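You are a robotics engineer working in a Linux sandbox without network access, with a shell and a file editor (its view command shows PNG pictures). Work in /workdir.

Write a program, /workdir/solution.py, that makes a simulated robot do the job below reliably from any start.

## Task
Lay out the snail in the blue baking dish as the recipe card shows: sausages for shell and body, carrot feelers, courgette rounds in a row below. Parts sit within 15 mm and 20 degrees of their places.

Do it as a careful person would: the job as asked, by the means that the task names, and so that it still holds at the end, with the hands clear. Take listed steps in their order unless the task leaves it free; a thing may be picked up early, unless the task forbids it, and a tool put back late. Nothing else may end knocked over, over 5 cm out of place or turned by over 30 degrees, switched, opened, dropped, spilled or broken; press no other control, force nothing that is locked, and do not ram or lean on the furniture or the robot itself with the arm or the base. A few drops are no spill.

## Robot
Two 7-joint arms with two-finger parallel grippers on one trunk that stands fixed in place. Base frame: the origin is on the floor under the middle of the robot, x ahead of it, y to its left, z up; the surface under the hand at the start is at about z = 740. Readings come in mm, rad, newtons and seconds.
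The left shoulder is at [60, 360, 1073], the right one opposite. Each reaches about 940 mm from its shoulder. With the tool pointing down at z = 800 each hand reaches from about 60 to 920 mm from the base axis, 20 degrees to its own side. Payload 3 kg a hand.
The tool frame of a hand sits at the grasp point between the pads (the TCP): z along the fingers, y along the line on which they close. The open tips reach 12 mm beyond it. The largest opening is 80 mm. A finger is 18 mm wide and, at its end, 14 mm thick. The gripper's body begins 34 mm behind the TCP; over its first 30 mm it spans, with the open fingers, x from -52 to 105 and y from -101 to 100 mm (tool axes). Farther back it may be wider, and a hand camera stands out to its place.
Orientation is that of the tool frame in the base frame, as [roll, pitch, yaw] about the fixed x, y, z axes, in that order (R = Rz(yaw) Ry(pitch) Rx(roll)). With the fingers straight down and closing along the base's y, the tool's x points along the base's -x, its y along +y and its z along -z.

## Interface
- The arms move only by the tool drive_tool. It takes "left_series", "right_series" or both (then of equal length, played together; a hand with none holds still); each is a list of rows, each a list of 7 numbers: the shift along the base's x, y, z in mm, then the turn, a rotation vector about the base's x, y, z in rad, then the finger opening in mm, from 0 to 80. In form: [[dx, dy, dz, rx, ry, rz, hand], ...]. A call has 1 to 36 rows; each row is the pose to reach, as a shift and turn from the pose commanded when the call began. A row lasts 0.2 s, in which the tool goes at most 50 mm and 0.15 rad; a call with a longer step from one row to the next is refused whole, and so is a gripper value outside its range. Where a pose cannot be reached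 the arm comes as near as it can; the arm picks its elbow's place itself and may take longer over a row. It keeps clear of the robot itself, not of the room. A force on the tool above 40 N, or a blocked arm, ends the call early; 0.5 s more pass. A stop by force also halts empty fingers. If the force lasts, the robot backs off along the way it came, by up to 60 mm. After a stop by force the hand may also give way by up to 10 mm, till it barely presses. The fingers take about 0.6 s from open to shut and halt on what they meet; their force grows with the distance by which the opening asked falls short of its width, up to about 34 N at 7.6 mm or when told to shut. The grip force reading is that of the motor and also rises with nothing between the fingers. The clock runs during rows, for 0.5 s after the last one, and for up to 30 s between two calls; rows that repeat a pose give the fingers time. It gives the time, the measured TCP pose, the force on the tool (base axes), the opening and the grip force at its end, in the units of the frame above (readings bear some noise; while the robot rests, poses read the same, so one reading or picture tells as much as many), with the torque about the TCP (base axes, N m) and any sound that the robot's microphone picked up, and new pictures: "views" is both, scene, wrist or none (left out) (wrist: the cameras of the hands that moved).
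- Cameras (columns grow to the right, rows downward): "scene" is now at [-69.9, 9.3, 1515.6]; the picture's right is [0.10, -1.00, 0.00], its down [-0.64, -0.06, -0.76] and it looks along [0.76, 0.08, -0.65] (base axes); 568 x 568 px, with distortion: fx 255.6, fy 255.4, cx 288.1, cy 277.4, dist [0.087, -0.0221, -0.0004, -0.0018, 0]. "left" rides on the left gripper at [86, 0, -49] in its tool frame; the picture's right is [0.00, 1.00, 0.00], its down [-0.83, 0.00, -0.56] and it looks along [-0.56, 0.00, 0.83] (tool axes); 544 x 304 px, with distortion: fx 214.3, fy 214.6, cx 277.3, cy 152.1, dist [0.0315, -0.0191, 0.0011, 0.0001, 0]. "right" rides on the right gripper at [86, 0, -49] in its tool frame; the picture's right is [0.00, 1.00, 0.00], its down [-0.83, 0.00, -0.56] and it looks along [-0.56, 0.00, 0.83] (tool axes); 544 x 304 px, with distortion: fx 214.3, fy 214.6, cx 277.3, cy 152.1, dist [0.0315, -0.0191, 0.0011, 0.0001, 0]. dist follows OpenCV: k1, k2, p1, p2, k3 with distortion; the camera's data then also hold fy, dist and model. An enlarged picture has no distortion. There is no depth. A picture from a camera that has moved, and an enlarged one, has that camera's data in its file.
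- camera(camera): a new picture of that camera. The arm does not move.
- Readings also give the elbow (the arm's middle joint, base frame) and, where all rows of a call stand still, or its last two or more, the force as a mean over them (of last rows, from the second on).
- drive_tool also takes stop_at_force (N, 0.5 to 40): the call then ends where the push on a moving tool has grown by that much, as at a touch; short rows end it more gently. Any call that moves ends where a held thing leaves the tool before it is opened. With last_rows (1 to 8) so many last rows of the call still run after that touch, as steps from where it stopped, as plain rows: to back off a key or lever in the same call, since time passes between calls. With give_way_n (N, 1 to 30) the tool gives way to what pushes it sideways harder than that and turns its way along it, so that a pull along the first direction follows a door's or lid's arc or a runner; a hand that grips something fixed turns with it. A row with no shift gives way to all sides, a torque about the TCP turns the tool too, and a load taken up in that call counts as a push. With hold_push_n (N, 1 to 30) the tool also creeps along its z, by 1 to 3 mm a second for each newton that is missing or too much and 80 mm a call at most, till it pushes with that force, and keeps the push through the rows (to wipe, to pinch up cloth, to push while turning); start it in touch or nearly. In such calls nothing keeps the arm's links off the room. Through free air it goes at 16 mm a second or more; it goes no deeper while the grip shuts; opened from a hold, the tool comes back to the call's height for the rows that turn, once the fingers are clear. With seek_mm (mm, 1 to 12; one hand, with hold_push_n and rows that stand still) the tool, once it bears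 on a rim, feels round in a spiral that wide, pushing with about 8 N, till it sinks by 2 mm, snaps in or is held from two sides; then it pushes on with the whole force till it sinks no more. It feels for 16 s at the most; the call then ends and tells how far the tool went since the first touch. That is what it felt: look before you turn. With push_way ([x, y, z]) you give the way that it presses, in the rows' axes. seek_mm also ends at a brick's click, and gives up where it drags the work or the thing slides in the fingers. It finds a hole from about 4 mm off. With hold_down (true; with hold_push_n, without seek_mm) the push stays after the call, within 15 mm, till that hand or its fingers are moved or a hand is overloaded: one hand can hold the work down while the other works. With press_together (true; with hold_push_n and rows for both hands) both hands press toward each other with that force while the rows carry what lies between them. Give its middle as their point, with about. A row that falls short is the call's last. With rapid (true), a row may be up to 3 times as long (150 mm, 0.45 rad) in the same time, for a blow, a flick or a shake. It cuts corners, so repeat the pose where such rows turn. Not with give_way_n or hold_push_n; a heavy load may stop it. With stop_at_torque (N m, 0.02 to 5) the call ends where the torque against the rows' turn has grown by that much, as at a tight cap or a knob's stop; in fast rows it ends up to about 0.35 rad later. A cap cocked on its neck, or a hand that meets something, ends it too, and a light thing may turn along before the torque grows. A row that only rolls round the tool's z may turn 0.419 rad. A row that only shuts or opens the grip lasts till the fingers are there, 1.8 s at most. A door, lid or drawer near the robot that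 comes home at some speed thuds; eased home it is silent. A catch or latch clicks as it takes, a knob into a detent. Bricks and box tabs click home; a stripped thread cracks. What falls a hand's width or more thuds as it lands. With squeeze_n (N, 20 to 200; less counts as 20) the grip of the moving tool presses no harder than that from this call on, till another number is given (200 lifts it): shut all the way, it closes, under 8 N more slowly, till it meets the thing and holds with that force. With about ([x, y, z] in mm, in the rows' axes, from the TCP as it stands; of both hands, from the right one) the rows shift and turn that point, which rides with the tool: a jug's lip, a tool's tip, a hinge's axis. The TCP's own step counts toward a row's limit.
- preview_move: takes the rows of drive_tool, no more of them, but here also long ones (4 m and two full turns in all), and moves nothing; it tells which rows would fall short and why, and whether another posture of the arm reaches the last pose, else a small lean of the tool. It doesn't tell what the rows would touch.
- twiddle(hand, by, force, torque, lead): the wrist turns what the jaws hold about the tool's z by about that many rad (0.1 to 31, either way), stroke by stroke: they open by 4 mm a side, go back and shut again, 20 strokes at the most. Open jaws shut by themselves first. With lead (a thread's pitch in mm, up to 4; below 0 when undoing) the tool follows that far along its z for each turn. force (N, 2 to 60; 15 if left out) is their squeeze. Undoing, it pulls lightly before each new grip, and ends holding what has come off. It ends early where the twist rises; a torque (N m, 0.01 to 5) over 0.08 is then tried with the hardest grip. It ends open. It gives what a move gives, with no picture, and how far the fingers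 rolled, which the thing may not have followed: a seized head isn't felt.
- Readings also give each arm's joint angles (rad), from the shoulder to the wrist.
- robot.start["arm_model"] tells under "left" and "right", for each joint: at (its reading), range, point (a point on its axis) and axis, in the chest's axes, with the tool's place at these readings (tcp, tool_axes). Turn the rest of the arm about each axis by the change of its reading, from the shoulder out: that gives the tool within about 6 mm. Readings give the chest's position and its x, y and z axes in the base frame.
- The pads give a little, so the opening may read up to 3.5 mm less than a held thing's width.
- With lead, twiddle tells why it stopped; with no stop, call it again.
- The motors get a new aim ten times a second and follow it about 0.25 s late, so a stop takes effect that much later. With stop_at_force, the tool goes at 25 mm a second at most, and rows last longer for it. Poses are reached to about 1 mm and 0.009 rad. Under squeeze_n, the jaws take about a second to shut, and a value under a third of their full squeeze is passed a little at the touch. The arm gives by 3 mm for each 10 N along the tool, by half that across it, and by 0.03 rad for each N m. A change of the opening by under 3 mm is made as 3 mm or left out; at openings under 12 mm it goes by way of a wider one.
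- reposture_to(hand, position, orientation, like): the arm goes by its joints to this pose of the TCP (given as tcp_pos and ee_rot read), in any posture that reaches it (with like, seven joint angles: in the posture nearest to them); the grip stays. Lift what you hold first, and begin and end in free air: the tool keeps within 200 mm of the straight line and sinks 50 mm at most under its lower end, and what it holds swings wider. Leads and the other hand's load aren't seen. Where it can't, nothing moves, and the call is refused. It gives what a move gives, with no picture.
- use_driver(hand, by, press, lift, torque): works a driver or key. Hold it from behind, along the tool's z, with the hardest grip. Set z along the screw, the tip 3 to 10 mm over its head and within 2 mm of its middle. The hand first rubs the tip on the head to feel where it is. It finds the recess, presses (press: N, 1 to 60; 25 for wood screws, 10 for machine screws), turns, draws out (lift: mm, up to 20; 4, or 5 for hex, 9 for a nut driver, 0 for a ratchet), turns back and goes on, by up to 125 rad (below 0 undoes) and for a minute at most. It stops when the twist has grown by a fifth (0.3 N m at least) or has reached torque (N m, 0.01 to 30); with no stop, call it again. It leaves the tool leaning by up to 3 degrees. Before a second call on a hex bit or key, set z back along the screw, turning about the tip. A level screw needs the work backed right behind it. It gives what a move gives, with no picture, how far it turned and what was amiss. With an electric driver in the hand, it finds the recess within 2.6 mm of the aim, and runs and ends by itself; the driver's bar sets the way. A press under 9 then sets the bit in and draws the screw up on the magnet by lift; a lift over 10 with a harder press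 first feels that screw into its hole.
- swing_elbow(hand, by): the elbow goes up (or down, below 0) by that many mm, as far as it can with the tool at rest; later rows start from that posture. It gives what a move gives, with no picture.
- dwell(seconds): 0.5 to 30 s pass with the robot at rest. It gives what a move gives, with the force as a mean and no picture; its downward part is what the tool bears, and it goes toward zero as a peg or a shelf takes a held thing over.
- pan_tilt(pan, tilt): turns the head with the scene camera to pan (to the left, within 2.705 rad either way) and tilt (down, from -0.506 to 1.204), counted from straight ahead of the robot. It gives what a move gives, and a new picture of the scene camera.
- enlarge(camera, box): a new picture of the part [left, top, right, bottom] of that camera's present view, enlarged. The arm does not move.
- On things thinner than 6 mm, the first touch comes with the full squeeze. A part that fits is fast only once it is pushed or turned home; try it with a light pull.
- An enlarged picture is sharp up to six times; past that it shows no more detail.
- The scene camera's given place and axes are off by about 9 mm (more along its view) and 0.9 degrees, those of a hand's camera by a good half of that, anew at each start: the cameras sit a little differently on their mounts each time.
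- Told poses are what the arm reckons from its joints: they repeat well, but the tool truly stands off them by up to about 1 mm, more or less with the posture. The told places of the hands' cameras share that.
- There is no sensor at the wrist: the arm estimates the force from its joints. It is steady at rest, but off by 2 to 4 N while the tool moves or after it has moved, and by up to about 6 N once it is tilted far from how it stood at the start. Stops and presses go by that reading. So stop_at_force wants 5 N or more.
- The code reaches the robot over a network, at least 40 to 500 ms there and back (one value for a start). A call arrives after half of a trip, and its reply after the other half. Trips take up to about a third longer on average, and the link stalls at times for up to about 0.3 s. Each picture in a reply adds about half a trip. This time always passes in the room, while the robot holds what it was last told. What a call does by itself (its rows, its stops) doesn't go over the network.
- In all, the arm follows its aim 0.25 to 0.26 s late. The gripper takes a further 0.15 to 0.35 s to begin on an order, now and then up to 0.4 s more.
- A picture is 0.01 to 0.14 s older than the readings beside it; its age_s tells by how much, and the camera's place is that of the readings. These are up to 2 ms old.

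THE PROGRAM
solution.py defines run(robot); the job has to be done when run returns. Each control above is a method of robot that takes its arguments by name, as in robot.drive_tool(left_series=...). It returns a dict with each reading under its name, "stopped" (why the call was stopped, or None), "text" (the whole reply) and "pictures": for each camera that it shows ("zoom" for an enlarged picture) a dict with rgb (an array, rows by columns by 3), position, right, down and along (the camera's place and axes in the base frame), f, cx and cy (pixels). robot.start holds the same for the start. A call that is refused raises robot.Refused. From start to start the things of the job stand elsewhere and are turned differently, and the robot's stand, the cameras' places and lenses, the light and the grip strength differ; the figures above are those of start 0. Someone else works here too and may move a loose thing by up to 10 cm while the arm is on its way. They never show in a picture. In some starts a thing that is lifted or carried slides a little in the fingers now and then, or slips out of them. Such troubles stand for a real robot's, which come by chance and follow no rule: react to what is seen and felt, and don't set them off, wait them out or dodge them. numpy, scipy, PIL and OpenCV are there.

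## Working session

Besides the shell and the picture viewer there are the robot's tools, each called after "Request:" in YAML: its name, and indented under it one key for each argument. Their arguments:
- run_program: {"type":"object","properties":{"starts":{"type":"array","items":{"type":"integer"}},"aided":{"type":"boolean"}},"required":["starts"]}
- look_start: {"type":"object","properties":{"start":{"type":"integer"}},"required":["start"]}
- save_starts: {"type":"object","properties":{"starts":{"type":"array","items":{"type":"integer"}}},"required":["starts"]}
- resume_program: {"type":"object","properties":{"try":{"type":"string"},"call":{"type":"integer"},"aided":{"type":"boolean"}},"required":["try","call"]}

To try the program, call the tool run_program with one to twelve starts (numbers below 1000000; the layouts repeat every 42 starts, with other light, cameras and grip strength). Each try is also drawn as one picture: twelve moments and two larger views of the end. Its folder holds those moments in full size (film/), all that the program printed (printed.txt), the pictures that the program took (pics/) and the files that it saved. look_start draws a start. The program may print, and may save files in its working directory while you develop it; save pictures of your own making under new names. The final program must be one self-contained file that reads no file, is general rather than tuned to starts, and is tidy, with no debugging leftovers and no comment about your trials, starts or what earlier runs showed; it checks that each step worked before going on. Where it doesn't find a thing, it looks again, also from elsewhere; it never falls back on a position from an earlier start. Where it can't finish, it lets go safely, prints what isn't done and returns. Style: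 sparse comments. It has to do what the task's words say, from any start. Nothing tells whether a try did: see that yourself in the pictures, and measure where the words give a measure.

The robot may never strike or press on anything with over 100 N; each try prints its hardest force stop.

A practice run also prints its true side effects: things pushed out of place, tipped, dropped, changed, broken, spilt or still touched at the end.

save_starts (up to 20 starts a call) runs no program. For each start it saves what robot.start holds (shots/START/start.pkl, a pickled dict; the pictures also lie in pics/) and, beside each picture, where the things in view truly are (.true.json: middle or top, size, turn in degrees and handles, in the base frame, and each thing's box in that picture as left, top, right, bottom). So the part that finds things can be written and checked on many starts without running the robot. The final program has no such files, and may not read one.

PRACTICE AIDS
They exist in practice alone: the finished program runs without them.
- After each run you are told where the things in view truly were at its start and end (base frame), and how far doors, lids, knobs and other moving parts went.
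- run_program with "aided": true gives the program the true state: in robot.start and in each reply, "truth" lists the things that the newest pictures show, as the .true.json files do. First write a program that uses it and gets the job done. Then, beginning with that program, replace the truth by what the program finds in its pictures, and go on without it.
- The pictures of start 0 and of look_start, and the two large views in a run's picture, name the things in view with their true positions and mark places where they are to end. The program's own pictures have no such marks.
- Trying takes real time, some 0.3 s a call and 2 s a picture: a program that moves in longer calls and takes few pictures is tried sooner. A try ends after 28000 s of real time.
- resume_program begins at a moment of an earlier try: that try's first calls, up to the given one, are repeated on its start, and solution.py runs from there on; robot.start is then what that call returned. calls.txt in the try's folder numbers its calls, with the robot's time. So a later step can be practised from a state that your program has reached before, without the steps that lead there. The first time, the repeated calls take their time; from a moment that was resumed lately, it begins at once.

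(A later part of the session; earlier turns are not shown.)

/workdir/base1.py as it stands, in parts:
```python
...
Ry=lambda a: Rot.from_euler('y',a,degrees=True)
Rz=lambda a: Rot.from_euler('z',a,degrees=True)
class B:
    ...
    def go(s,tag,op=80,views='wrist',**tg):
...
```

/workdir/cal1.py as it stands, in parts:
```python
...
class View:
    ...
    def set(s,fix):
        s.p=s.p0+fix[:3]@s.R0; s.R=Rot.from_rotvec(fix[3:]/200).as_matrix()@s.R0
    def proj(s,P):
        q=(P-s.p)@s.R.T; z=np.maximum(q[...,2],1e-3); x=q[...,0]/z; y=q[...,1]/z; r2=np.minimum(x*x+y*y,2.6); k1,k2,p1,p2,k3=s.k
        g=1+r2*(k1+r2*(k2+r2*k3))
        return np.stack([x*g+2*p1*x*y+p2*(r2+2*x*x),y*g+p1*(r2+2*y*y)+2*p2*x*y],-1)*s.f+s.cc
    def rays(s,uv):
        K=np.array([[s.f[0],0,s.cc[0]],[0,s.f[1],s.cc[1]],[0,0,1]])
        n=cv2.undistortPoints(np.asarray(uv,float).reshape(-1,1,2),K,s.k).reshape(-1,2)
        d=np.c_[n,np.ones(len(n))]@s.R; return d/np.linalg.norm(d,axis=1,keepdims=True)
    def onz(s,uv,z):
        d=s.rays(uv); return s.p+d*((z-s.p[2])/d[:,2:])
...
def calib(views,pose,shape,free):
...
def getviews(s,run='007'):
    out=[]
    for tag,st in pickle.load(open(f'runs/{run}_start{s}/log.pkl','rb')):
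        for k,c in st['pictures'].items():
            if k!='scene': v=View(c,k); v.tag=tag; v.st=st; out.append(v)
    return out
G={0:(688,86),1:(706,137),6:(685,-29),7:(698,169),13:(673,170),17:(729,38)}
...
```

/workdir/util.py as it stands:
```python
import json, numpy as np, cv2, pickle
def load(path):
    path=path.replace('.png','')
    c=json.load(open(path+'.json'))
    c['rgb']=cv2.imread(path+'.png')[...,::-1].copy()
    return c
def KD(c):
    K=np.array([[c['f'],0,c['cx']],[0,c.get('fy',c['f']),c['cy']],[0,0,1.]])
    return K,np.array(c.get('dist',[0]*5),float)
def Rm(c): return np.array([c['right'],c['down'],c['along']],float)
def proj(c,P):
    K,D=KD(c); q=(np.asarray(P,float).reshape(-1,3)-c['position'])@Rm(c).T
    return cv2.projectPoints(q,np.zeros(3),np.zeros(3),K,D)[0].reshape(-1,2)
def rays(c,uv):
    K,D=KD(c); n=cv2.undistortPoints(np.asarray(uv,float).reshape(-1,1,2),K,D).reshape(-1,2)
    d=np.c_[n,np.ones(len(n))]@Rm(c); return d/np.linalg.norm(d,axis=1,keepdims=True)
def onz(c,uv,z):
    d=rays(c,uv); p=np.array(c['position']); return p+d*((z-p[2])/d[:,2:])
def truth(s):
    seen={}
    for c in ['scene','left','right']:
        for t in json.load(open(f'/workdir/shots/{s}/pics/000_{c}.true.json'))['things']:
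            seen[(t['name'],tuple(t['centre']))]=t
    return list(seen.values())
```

View /workdir/tmp/a.png

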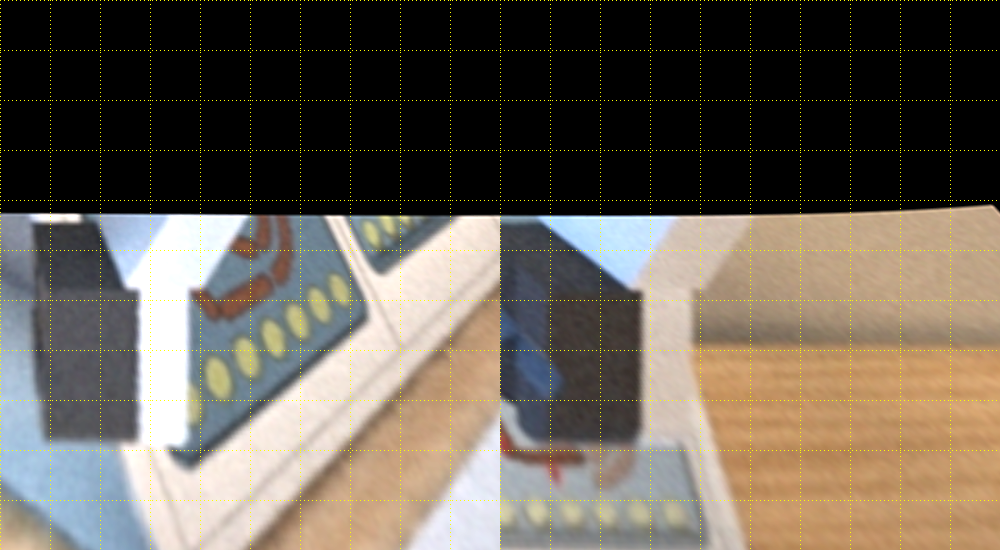

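View /workdir/tmp/b.png

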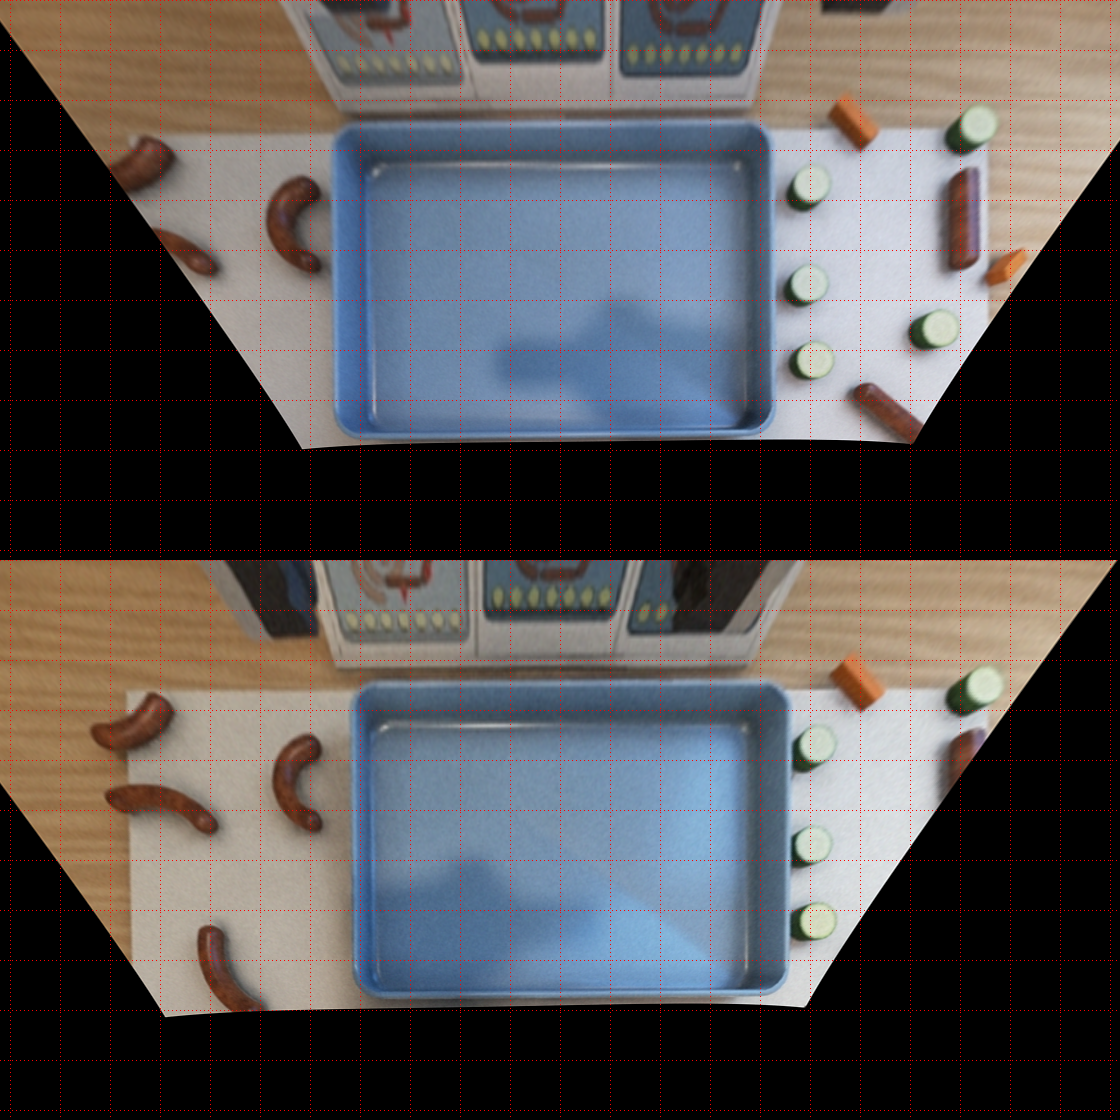

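```bash
cd /workdir; cat > v3.py <<'E'
from cal1 import *
import util
L=[];B=[]
def warp(v,P):
    uv=v.proj(P).astype(np.float32); return cv2.remap(v.rgb,uv[...,0],uv[...,1],cv2.INTER_CUBIC)
for s in G:
    vs=getviews(s); x,m,n=calib([v for v in vs if v.tag=='cal'],np.r_[G[s],0.],np.array([270,380,25,789.5,2.5]),False)
    for v in vs: v.set(x[3:9] if v.hand=='left' else x[9:15])
    row=[]
    for v in [vs[2],vs[5]]:
      h=v.hand
      for sg in (1,-1):
        op=v.st[h+'_opening']; R=Rot.from_euler('xyz',v.st[h+'_ee_rot']).as_matrix(); p=np.array(v.st[h+'_tcp_pos'])
        y,z=np.meshgrid(np.arange(-10,35,.2),np.arange(-20,20,.2))
        im=warp(v,np.stack([y*0+9,sg*(y+op/2),z],-1)@R.T+p)
        im=np.clip(im*1.3,0,255).astype(np.uint8)
        for k in range(0,200,50): im[k,::3]=(255,255,0)
        for k in range(0,225,50): im[::3,k]=(255,255,0)
        row.append(im)
    L.append(np.hstack(row))
cv2.imwrite('tmp/a.png',np.vstack(L)[...,::-1])
c=util.load('runs/003_start0/pics/002_zoom')
b=util.onz(c,[[65,449],[453,470]],741); print(b-[670,70,0])
d=util.rays(c,[[70,165],[477,182]]); p=np.array(c['position'])
for k in range(2):
    t=(b[k,1]-p[1])/d[k,1]; 
w=np.linalg.norm(b[0]-b[1]); 
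for x in np.arange(900,1020,20):
    P=p+d*((x-p[0])/d[:,:1]); print(x-670,P[:,2].round(),np.linalg.norm(P[0]-P[1]).round(),w.round())
E
python v3.py
```

```text
[[ 215.72671996  245.00087271  741.        ]
 [ 221.18282214 -183.08791007  741.        ]]
230 [1069. 1070.] 375.0 428.0
250 [1060. 1060.] 383.0 428.0
270 [1051. 1051.] 390.0 428.0
290 [1042. 1042.] 398.0 428.0
310 [1032. 1033.] 406.0 428.0
330 [1023. 1024.] 413.0 428.0
```

View /workdir/tmp/a.png

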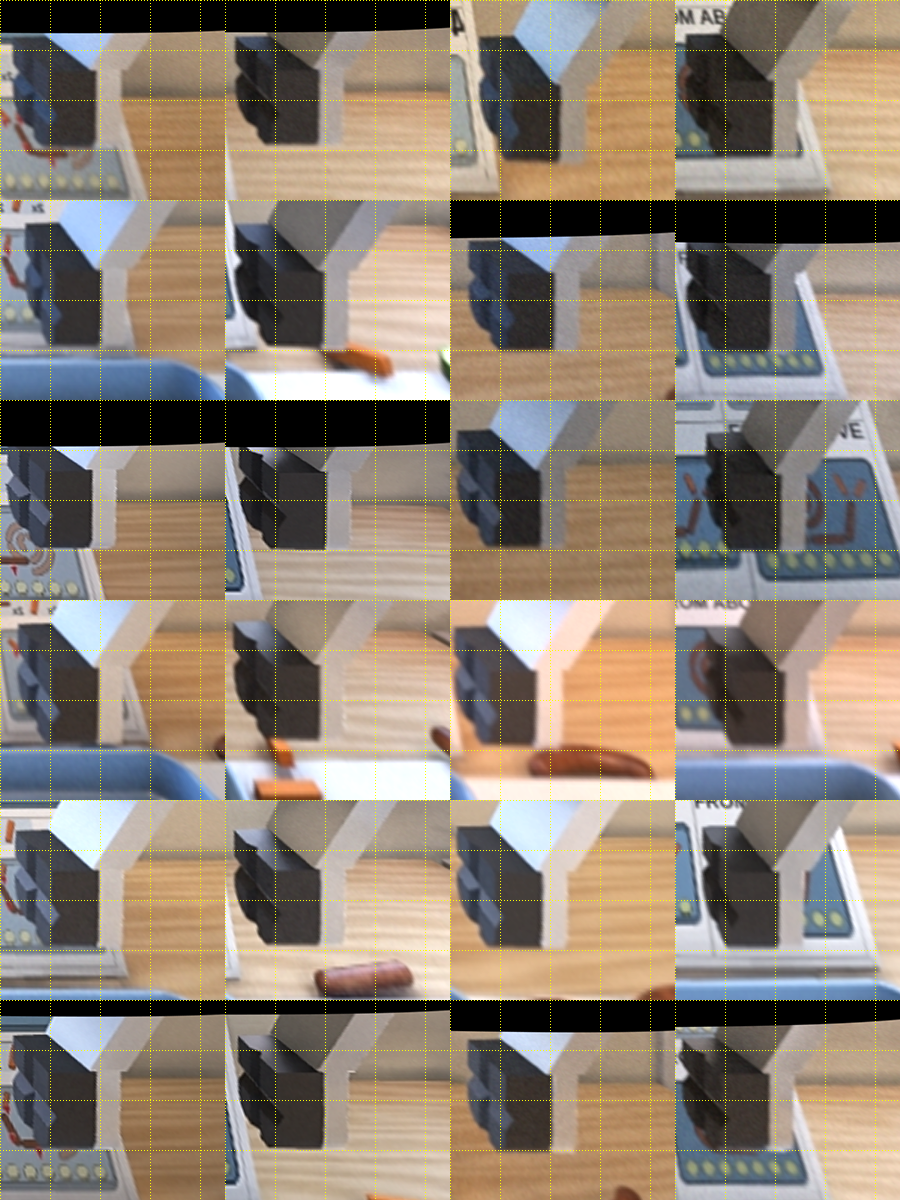

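```bash
cd /workdir; cat > v4.py <<'E'
from cal1 import *
import util
ALL=[]
for s in G:
    vs=getviews(s); x,m,n=calib([v for v in vs if v.tag=='cal'],np.r_[G[s],0.],np.array([270,380,25,789.5,2.5]),False)
    for v in vs: v.set(x[3:9] if v.hand=='left' else x[9:15]); v.dish=x[:3]; v.s=s
    ALL+=vs
rows=[]
for v in ALL:
    im=np.log(cv2.GaussianBlur(v.rgb.astype(np.float32),(0,0),.8)+8)
    g=np.stack(np.meshgrid(np.linspace(-160,160,20),np.r_[np.linspace(-420,-240,12),np.linspace(240,420,12)],[0]),-1).reshape(-1,3)+[v.dish[0],v.dish[1],752]
    q=np.int32(v.proj(g)); q=q[(q[:,0]>0)&(q[:,0]<544)&(q[:,1]>0)&(q[:,1]<220)&((g-v.p)@v.R[2]>30)]
    w=np.median(im[q[:,1],q[:,0]],0); v.w=w; im=im-w
    v.u=im[...,0]-im[...,1]; v.v=im[...,1]-im[...,2]; v.l=im[...,1]
for s in G:
    for h in ('left','right'):
        print(s,h,' '.join(f'({v.w[0]-v.w[1]:.2f},{v.w[1]-v.w[2]:.2f},{np.exp(v.w[1]):.0f})' for v in ALL if v.s==s and v.hand==h))
def g(a,lo,hi): return np.repeat(np.clip((a-lo)/(hi-lo)*255,0,255).astype(np.uint8)[...,None],3,2)
for s,tag,h in ((7,'near','left'),(6,'near','left'),(1,'side','left'),(7,'near','right'),(17,'far','right'),(13,'side','right')):
    v=[v for v in ALL if v.s==s and v.tag==tag and v.hand==h][0]
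    rows.append(np.hstack([v.rgb,g(v.u-.5*v.v,-.1,.5),g(.5*v.v-v.u,-.1,.3)])[30:260])
cv2.imwrite('tmp/b.png',np.vstack(rows)[...,::-1])
E
python v4.py
```

```text
0 left (0.04,0.05,165) (0.05,0.08,176) (0.06,0.08,161) (0.03,0.07,148) (0.04,0.06,167) (0.03,0.06,139) (0.03,0.05,166)
0 right (-0.01,-0.03,213) (0.03,0.03,169) (-0.02,0.02,204) (nan,nan,nan) (-0.01,-0.04,197) (-0.03,-0.04,202) (-0.02,-0.04,199)
1 left (-0.00,-0.05,168) (-0.00,-0.04,166) (0.01,-0.07,170) (nan,nan,nan) (-0.01,-0.05,160) (-0.01,-0.05,151) (-0.02,-0.07,144)
1 right (-0.03,-0.05,221) (-0.00,-0.04,177) (-0.03,-0.05,219) (nan,nan,nan) (-0.03,-0.06,212) (-0.04,-0.06,194) (-0.04,-0.07,218)
6 left (-0.03,-0.06,145) (-0.00,-0.03,147) (0.01,-0.04,128) (nan,nan,nan) (-0.03,-0.05,148) (-0.02,-0.06,119) (-0.03,-0.06,147)
6 right (-0.04,-0.09,217) (-0.06,-0.08,187) (-0.04,-0.08,211) (nan,nan,nan) (-0.05,-0.09,203) (-0.06,-0.10,200) (-0.05,-0.09,191)
7 left (0.10,0.04,180) (0.10,0.03,205) (0.10,0.03,186) (nan,nan,nan) (0.10,0.03,180) (0.10,0.02,152) (0.10,0.02,177)
7 right (-0.02,-0.04,197) (0.03,-0.04,190) (-0.02,-0.05,206) (nan,nan,nan) (-0.01,-0.05,214) (-0.03,-0.05,197) (-0.02,-0.05,190)
13 left (0.02,-0.00,204) (0.02,-0.00,204) (0.02,-0.00,206) (nan,nan,nan) (0.02,-0.00,186) (0.01,-0.00,180) (0.01,-0.02,191)
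13 right (-0.02,-0.04,234) (-0.01,-0.05,214) (-0.02,-0.04,232) (nan,nan,nan) (-0.02,-0.04,238) (-0.02,-0.05,243) (-0.02,-0.04,224)
17 left (0.00,-0.00,174) (0.03,0.03,175) (0.03,0.02,164) (nan,nan,nan) (0.01,0.01,165) (0.01,-0.00,133) (0.00,-0.00,152)
17 right (-0.05,-0.05,224) (-0.04,0.02,195) (-0.05,-0.03,219) (nan,nan,nan) (-0.05,-0.05,214) (-0.05,-0.06,198) (-0.05,-0.05,196)
numpy/_core/fromnumeric.py:3860: RuntimeWarning: Mean of empty slice.
  return _methods._mean(a, axis=axis, dtype=dtype,
numpy/_core/_methods.py:136: RuntimeWarning: invalid value encountered in divide
  ret = um.true_divide(
```

View /workdir/tmp/b.png

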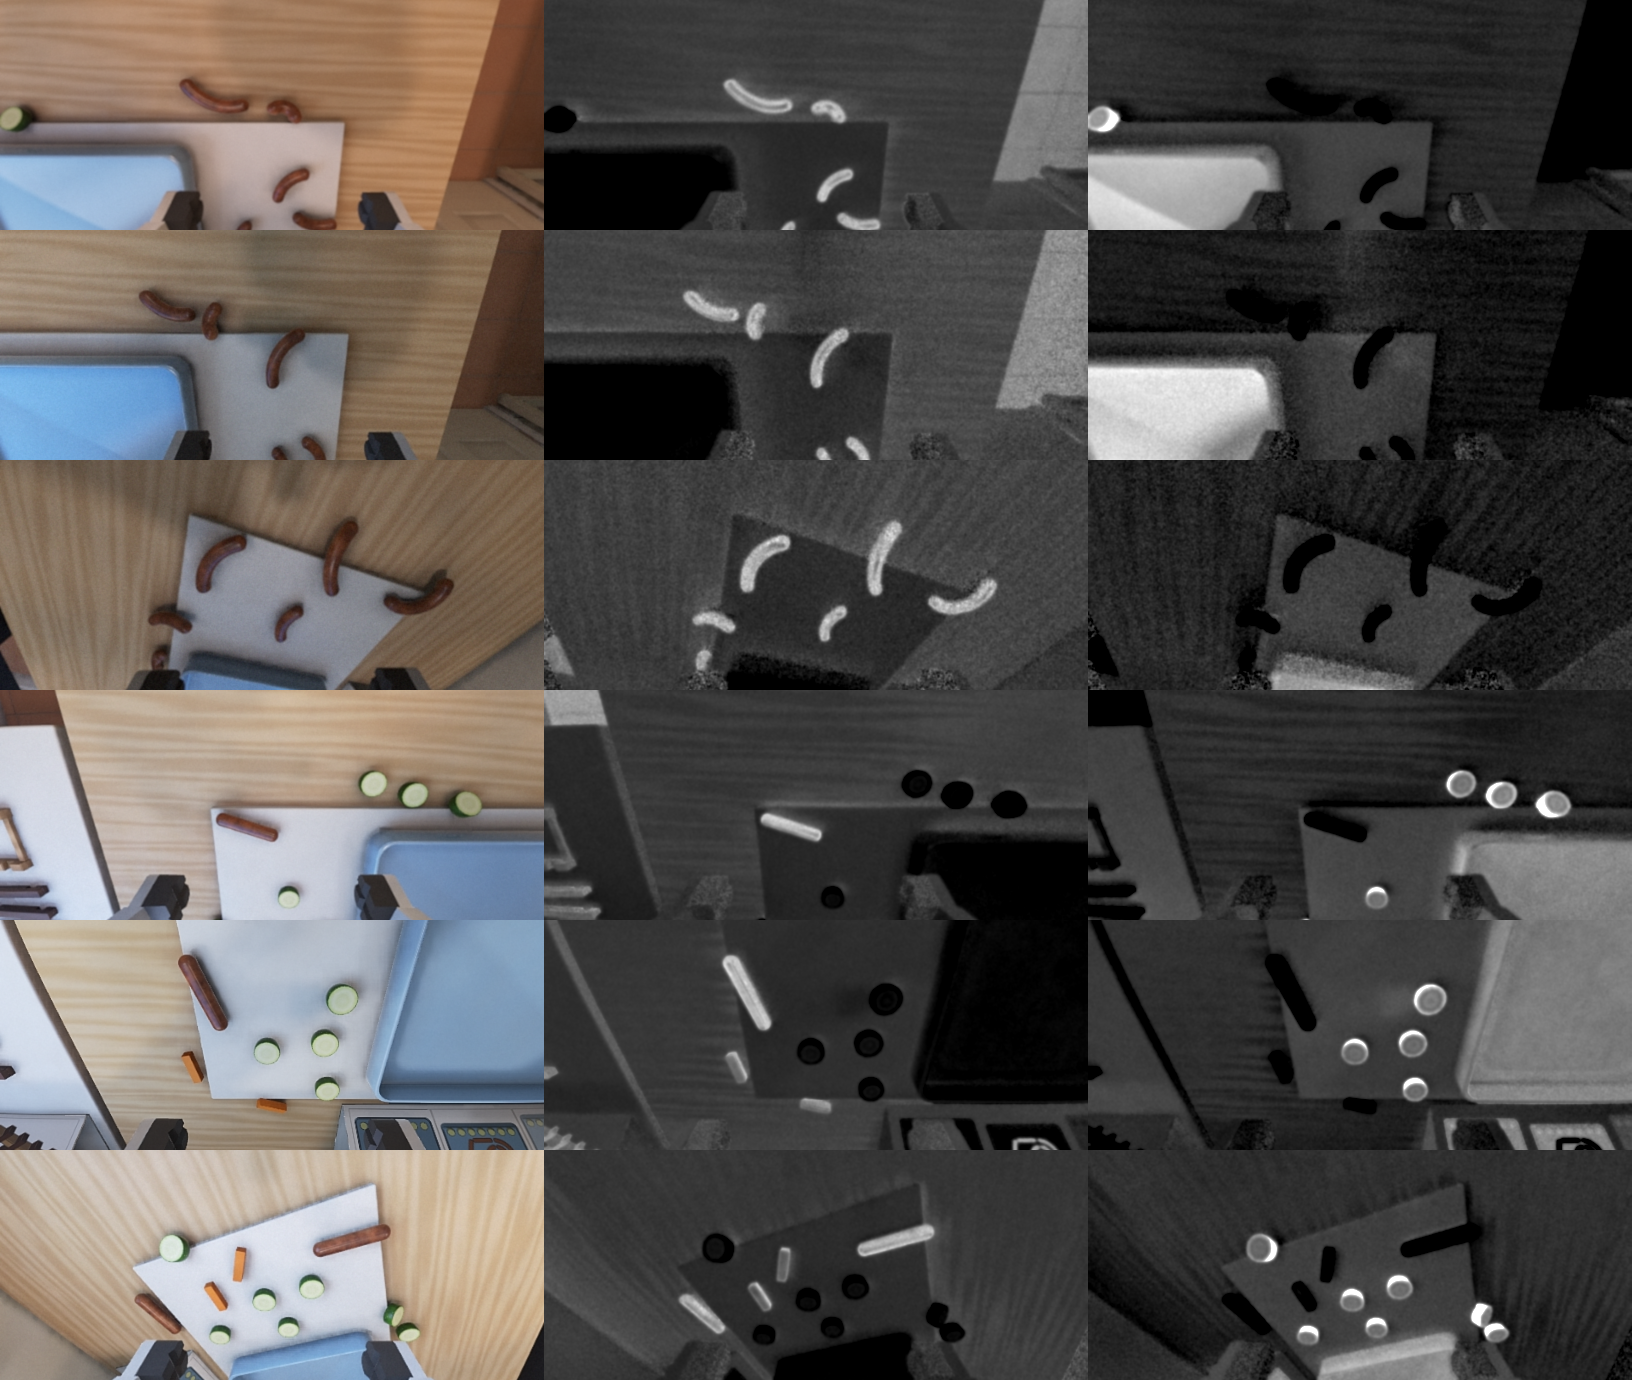

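```bash
cd /workdir; cat > v5.py <<'E'
from cal1 import *
import util,warnings
warnings.simplefilter('ignore')
pts={k:[] for k in ['saus','carrot','top','skin','board','wood','dish']}
rng=np.random.default_rng(0)
for s in G:
    vs=getviews(s); x,m,n=calib([v for v in vs if v.tag=='cal'],np.r_[G[s],0.],np.array([270,380,25,789.5,2.5]),False)
    T=util.truth(s)
    for h in ('left','right'):
      ws=[]
      for v in [v for v in vs if v.hand==h]:
        v.set(x[3:9] if v.hand=='left' else x[9:15])
        v.im=np.log(cv2.GaussianBlur(v.rgb.astype(np.float32),(0,0),.8)+8)
        def samp(g,v=v):
            g=np.array(g,float).reshape(-1,3); q=np.int32(v.proj(g)+.5); q=q[(q[:,0]>0)&(q[:,0]<544)&(q[:,1]>0)&(q[:,1]<205)&((g-v.p)@v.R[2]>30)&(np.linalg.norm(g-v.p,axis=1)<420)]
            return v.im[q[:,1],q[:,0]]
        v.samp=samp
        g=np.stack(np.meshgrid(np.linspace(-160,160,12),np.r_[np.linspace(-420,-250,8),np.linspace(250,420,8)],[0]),-1).reshape(-1,3)+[x[0],x[1],752]
        v.g=g
        if len(samp(g))>20: ws.append(np.median(samp(g),0))
      w=np.median(ws,0)
      for v in [v for v in vs if v.hand==h]:
        C=np.array([t['centre'] for t in T]); far=lambda g:g[np.linalg.norm(g[:,None,:2]-C[:,:2],axis=2).min(1)>65]
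        pts['board'].append(v.samp(far(v.g))-w)
        g=np.stack(np.meshgrid(np.linspace(-260,-178,6),np.linspace(-430,430,20),[0]),-1).reshape(-1,3)+[x[0],x[1],740]; pts['wood'].append(v.samp(far(g))-w)
        g=np.stack(np.meshgrid(np.linspace(-110,130,8),np.linspace(-170,170,8),[0]),-1).reshape(-1,3)+[x[0],x[1],760]; pts['dish'].append(v.samp(g)-w)
        for t in T:
            c=np.array(t['centre']); a=np.radians(t['yaw']); d=np.array([np.cos(a),np.sin(a),0])
            if 'carrot' in t['name'] and t['tilt']==0: pts['carrot'].append(v.samp(c+np.linspace(-15,15,12)[:,None]*d+rng.uniform(-3,3,(12,3)))-w)
            if 'straight' in t['name'] and t['tilt']==0: pts['saus'].append(v.samp(c+np.linspace(-35,35,20)[:,None]*d+rng.uniform(-4,4,(20,3)))-w)
            if 'curved' in t['name'] and t['tilt']==0 : pts['saus'].append(v.samp(c+np.r_[np.linspace(-26,-18,5),np.linspace(18,26,5)][:,None]*d+rng.uniform(-3,3,(10,3)))-w)
            if 'round' in t['name']:
                pts['top'].append(v.samp(c+[0,0,7]+rng.uniform(-8,8,(6,3))*[1,1,0])-w)
                e=(v.p-c)*[1,1,0]
                if np.linalg.norm(e)>120 and t['tilt']==0: pts['skin'].append(v.samp(c+e/np.linalg.norm(e)*18+rng.uniform(-2,2,(3,3)))-w)
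im=np.full((800,1600,3),255,np.uint8)
col=dict(saus=(160,0,0),carrot=(255,140,0),top=(0,220,0),skin=(0,90,0),board=(120,120,120),wood=(200,170,60),dish=(0,0,255))
for k in pts:
    P=np.vstack(pts[k]); u=P[:,0]-P[:,1]; vv=P[:,1]-P[:,2]
    print(k,len(P),np.percentile(u,[2,50,98]).round(2),np.percentile(vv,[2,50,98]).round(2),np.percentile(P[:,1],[2,50,98]).round(2))
    for a,b,l in zip(u,vv,P[:,1]):
        cv2.circle(im,(int(350+a*500),int(550-b*500)),1,col[k],-1); cv2.circle(im,(int(1150+a*500),int(150-l*300)),1,col[k],-1)
for k in range(50,800,100): im[k,::3]=0
for k in range(50,1600,100): im[::3,k]=0
im[550,:800]=0; im[:,350]=0; im[:,1150]=0; im[150,800:]=0
cv2.imwrite('tmp/a.png',im[...,::-1])
E
python v5.py
```

```text
saus 1048 [0.21 0.41 0.56] [-0.11  0.19  0.4 ] [-1.32 -0.91 -0.54]
carrot 110 [0.38 0.45 0.62] [0.42 0.57 0.75] [-1.16 -0.55 -0.29]
top 557 [-0.06 -0.01  0.03] [0.06 0.14 0.28] [-0.35  0.01  0.14]
skin 215 [-0.39 -0.22  0.04] [0.01 0.33 0.93] [-1.63 -1.07 -0.52]
board 1012 [-0.04  0.    0.03] [-0.03  0.    0.04] [-0.21  0.01  0.14]
wood 1201 [0.06 0.15 0.21] [0.13 0.22 0.31] [-0.72 -0.26  0.08]
dish 2123 [-0.35 -0.21 -0.09] [-0.3  -0.18 -0.08] [-0.85 -0.29  0.19]
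```

View /workdir/tmp/a.png

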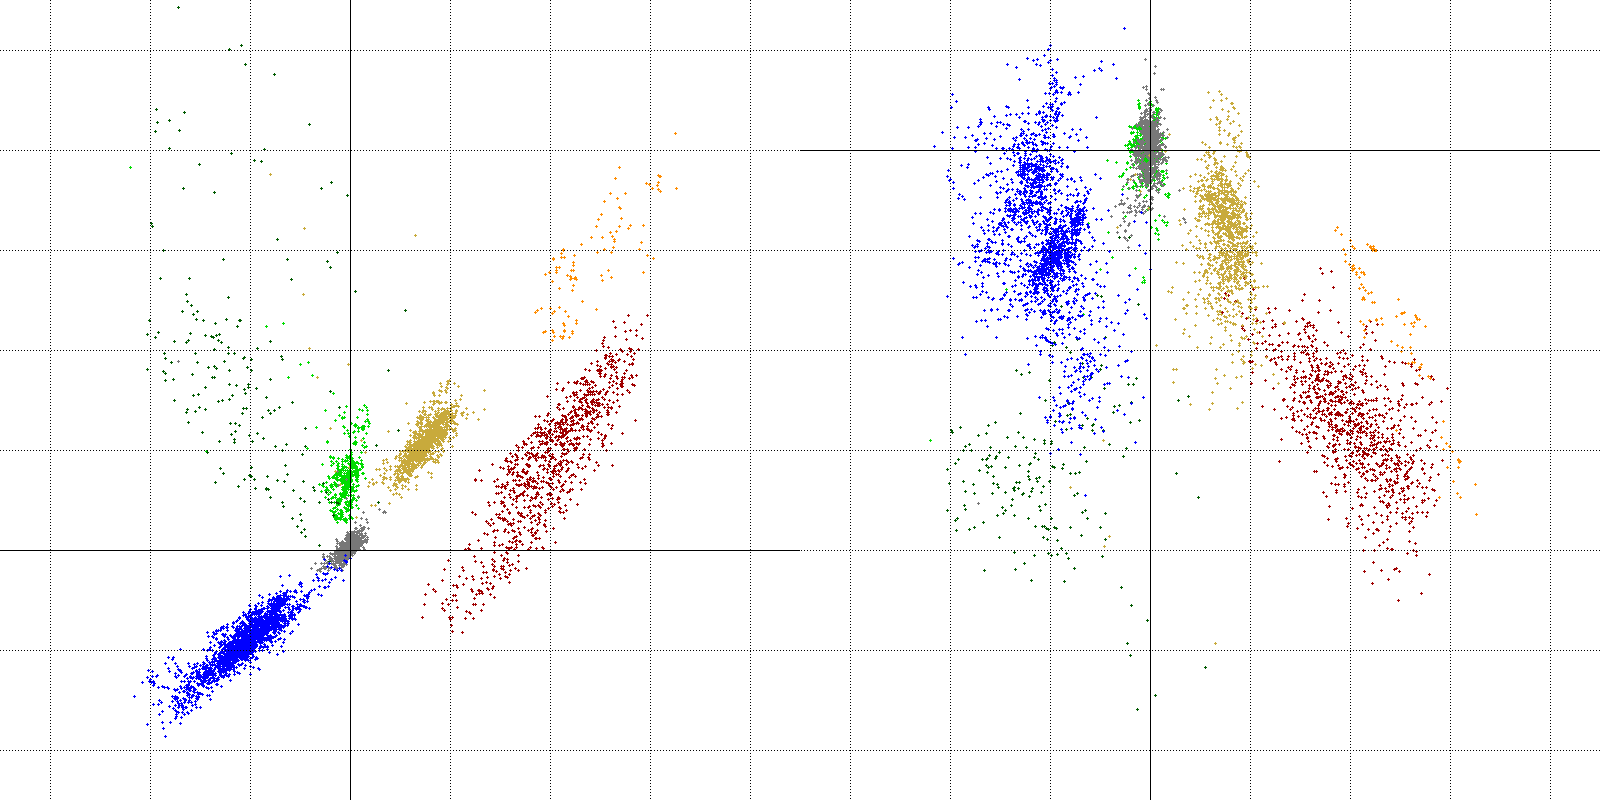

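```bash
cd /workdir; python - <<'E'
s=open('base1.py').read()
s+='''
def run(robot):
    b=B(robot)
    def show(t,h='right'): print(t,np.round(b.st[h+'_tcp_pos'],1),b.st[h+'_opening'],np.round(b.st[h+'_ft_force'],1),(b.st['stopped'] or '')[:20])
    def touch(t,op,d,n): b.st=robot.drive_tool(right_series=[list(np.array(d)*i)+[0,0,0,op] for i in range(1,n)],stop_at_force=5); show(t)
    N=dict(views='none')
    b.go('f',op=40,left=([520,520,1020],D),right=([620,0,1000],D))
    R=Rz(90)*D
    b.go('p',op=40,right=([580,0,830],R),**N)
    for z in (798,790,783,777,772.5):
        b.go('p',op=40,right=([594,0,z+3],R),**N); b.go('p',op=40,right=([594,0,z],R),**N); touch('near wall',40,[-1,0,0],30)
        b.go('p',op=40,right=([594,0,z],R),**N)
    b.go('p',op=40,right=([670,-60,790],D),**N)
    for z in (798,783,772.5):
        b.go('p',op=40,right=([670,-60,z],D),**N); touch('side wall',40,[0,-1,0],32)
        b.go('p',op=40,right=([670,-60,z],D),**N)
    b.go('f',op=40,right=([620,0,1000],D))
    for tilt in (0,15,30,40):
        R=Ry(-tilt)*Rz(170)*D
        b.go('p',op=40,right=([780,-360,860],R),**N)
        t=np.radians(tilt); lim=60+88*np.cos(t)+207*np.sin(t)+np.sqrt(719.4**2-(1073-860-207*np.cos(t)+88*np.sin(t))**2)
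        for m in (25,15,10,6,3):
            x=lim-m
            pv=robot.preview_move(right_series=[[x-b.st['right_tcp_pos'][0],0,0,0,0,0,40]])['text']
            t0=b.st['time_s']; b.go('p',op=40,right=([x,-360,860],R),**N)
            print(tilt,m,np.round(np.array(b.st['right_tcp_pos'])-[x,-360,860],1),np.round(b.st['right_joint angles'],2),round(b.st['time_s']-t0,1),pv[:100] if 'every' not in pv else 'ok')
    pickle.dump(b.log,open('log.pkl','wb'))
'''
open('solution.py','w').write(s)
E
```

```text
(no output)
```

Request:
run_program:
  starts: [0]

```text
start 0: the program ran to its end; ended at 136 s after 77 calls; force stops 0; side effects: none; picture: runs/009_start0/film.png
truly, at the start (base frame, mm): tight curled sausage middle [489.0, 475.0, 753.0], turned 84.0 degrees; horseshoe sausage middle [740.0, 325.0, 761.0], turned 0.0 degrees; short curved sausage middle [467.0, 315.0, 753.0], turned 172.0 degrees; short curved sausage middle [795.0, 480.0, 761.0], turned 120.0 degrees; long curved sausage middle [720.0, 453.0, 761.0], turned -104.0 degrees; long curved sausage middle [554.0, 397.0, 761.0], turned 28.0 degrees; straight sausage middle [549.0, -256.0, 761.0], turned -130.0 degrees; straight sausage middle [740.0, -322.0, 761.0], turned 0.0 degrees; carrot stick middle [698.0, -373.0, 754.0], turned 127.0 degrees; carrot stick middle [837.0, -218.0, 758.0], turned 41.0 degrees; courgette round middle [773.0, -173.0, 759.0], turned -42.0 degrees; courgette round middle [634.0, -295.0, 759.0], turned 100.0 degrees; courgette round middle [678.0, -170.0, 759.0], turned 95.0 degrees; courgette round middle [828.0, -332.0, 759.0], turned 49.0 degrees; courgette round middle [605.0, -175.0, 759.0], turned 110.0 degrees; courgette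 round middle [603.0, -372.0, 754.0], turned -147.0 degrees
truly, at the end (base frame, mm): tight curled sausage middle [489.0, 475.0, 753.0], turned 84.0 degrees; horseshoe sausage middle [740.0, 325.0, 761.0], turned 0.0 degrees; short curved sausage middle [467.0, 315.0, 753.0], turned 172.0 degrees; short curved sausage middle [795.0, 480.0, 761.0], turned 120.0 degrees; long curved sausage middle [720.0, 453.0, 761.0], turned -104.0 degrees; long curved sausage middle [554.0, 397.0, 761.0], turned 28.0 degrees; straight sausage middle [549.0, -256.0, 761.0], turned -130.0 degrees; straight sausage middle [740.0, -322.0, 761.0], turned 0.0 degrees; carrot stick middle [698.0, -373.0, 754.0], turned 127.0 degrees; carrot stick middle [837.0, -218.0, 758.0], turned 41.0 degrees; courgette round middle [773.0, -173.0, 759.0], turned -42.0 degrees; courgette round middle [634.0, -295.0, 759.0], turned 100.0 degrees; courgette round middle [678.0, -170.0, 759.0], turned 95.0 degrees; courgette round middle [828.0, -332.0, 759.0], turned 49.0 degrees; courgette round middle [605.0, -175.0, 759.0], turned 110.0 degrees; courgette round middle [603.0, -372.0, 754.0], turned -147.0 degrees
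near wall [5.729e+02 1.000e-01 7.981e+02] 39.8 [-0.6 -1.3  0.7] stopped in row 24 (r
near wall [5.729e+02 2.000e-01 7.902e+02] 39.8 [ 0.1 -1.4 -0.8] stopped in row 25 (r
near wall [ 5.755e+02 -3.000e-01  7.843e+02] 39.8 [-0.8 -0.4  2. ] stopped in row 22 (r
near wall [ 5.791e+02 -3.000e-01  7.777e+02] 39.8 [ 0.9 -1.3  0.3] stopped in row 18 (r
near wall [ 5.817e+02 -4.000e-01  7.735e+02] 39.8 [-1.3 -1.9  1.4] stopped in row 15 (r
side wall [669.8 -82.  797.5] 39.8 [-1.6  0.7 -0.5] stopped in row 25 (r
side wall [670.4 -79.6 784.1] 39.8 [-1.8  1.   2.2] stopped in row 24 (r
side wall [670.3 -74.  774. ] 39.8 [-3.5 -0.3  1.7] stopped in row 18 (r
0 25 [-0.1  0.5  0.2] [-0.21  1.07  0.38  1.   -0.36  1.13 -2.83] 1.9 ok
0 15 [0.5 0.2 0.1] [-0.18  1.14  0.37  0.85 -0.36  1.2  -2.85] 1.9 ok
0 10 [-1.   0.2 -0.2] [-0.16  1.17  0.37  0.8  -0.36  1.23 -2.84] 1.8 ok
0 6 [ 0.5 -0.3  0.4] [-0.15  1.21  0.37  0.73 -0.36  1.25 -2.87] 1.8 ok
0 3 [ 0.  -0.2 -0.3] [-0.13  1.26  0.36  0.62 -0.36  1.3  -2.88] 1.8 ok
15 25 [-0.4 -0.6 -0.5] [-0.21  1.11  0.37  0.99 -0.42  0.84 -2.8 ] 2.2 ok
15 15 [ 0.6 -0.1 -0.3] [-0.18  1.18  0.37  0.85 -0.41  0.9  -2.83] 1.8 ok
15 10 [-0.9  0.3  0.6] [-0.17  1.21  0.37  0.8  -0.41  0.92 -2.83] 1.9 ok
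15 6 [ 0.3 -0.1 -0.7] [-0.15  1.25  0.37  0.72 -0.4   0.95 -2.85] 1.8 ok
15 3 [0.4 0.4 0.2] [-0.13  1.31  0.37  0.6  -0.4   1.01 -2.87] 1.8 ok
30 25 [-0.5 -1.2  1. ] [-0.21  1.17  0.35  0.98 -0.52  0.53 -2.73] 3.2 ok
30 15 [-0.6  0.   0.1] [-0.19  1.24  0.37  0.86 -0.5   0.58 -2.77] 1.8 ok
30 10 [ 0.7 -0.3 -0.9] [-0.17  1.29  0.38  0.76 -0.49  0.62 -2.8 ] 2.1 ok
30 6 [-1.   0.8  0.2] [-0.16  1.31  0.37  0.72 -0.49  0.64 -2.8 ] 1.8 ok
30 3 [ 0.4 -1.1  0.1] [-0.14  1.37  0.38  0.61 -0.47  0.69 -2.83] 1.8 ok
40 25 [ 0.3 -1.   0. ] [-0.2   1.23  0.32  0.96 -0.59  0.32 -2.66] 2.5 ok
40 15 [-0.1  0.9  0.2] [-0.18  1.29  0.34  0.84 -0.57  0.37 -2.7 ] 1.8 ok
40 10 [0.3 0.2 0.1] [-0.17  1.33  0.35  0.77 -0.56  0.39 -2.73] 1.8 ok
40 6 [-0.1 -0.4  0.2] [-0.16  1.37  0.37  0.69 -0.55  0.44 -2.76] 1.9 ok
40 3 [-0.3 -0.2 -0.1] [-0.14  1.41  0.38  0.61 -0.53  0.47 -2.79] 1.8 ok
```

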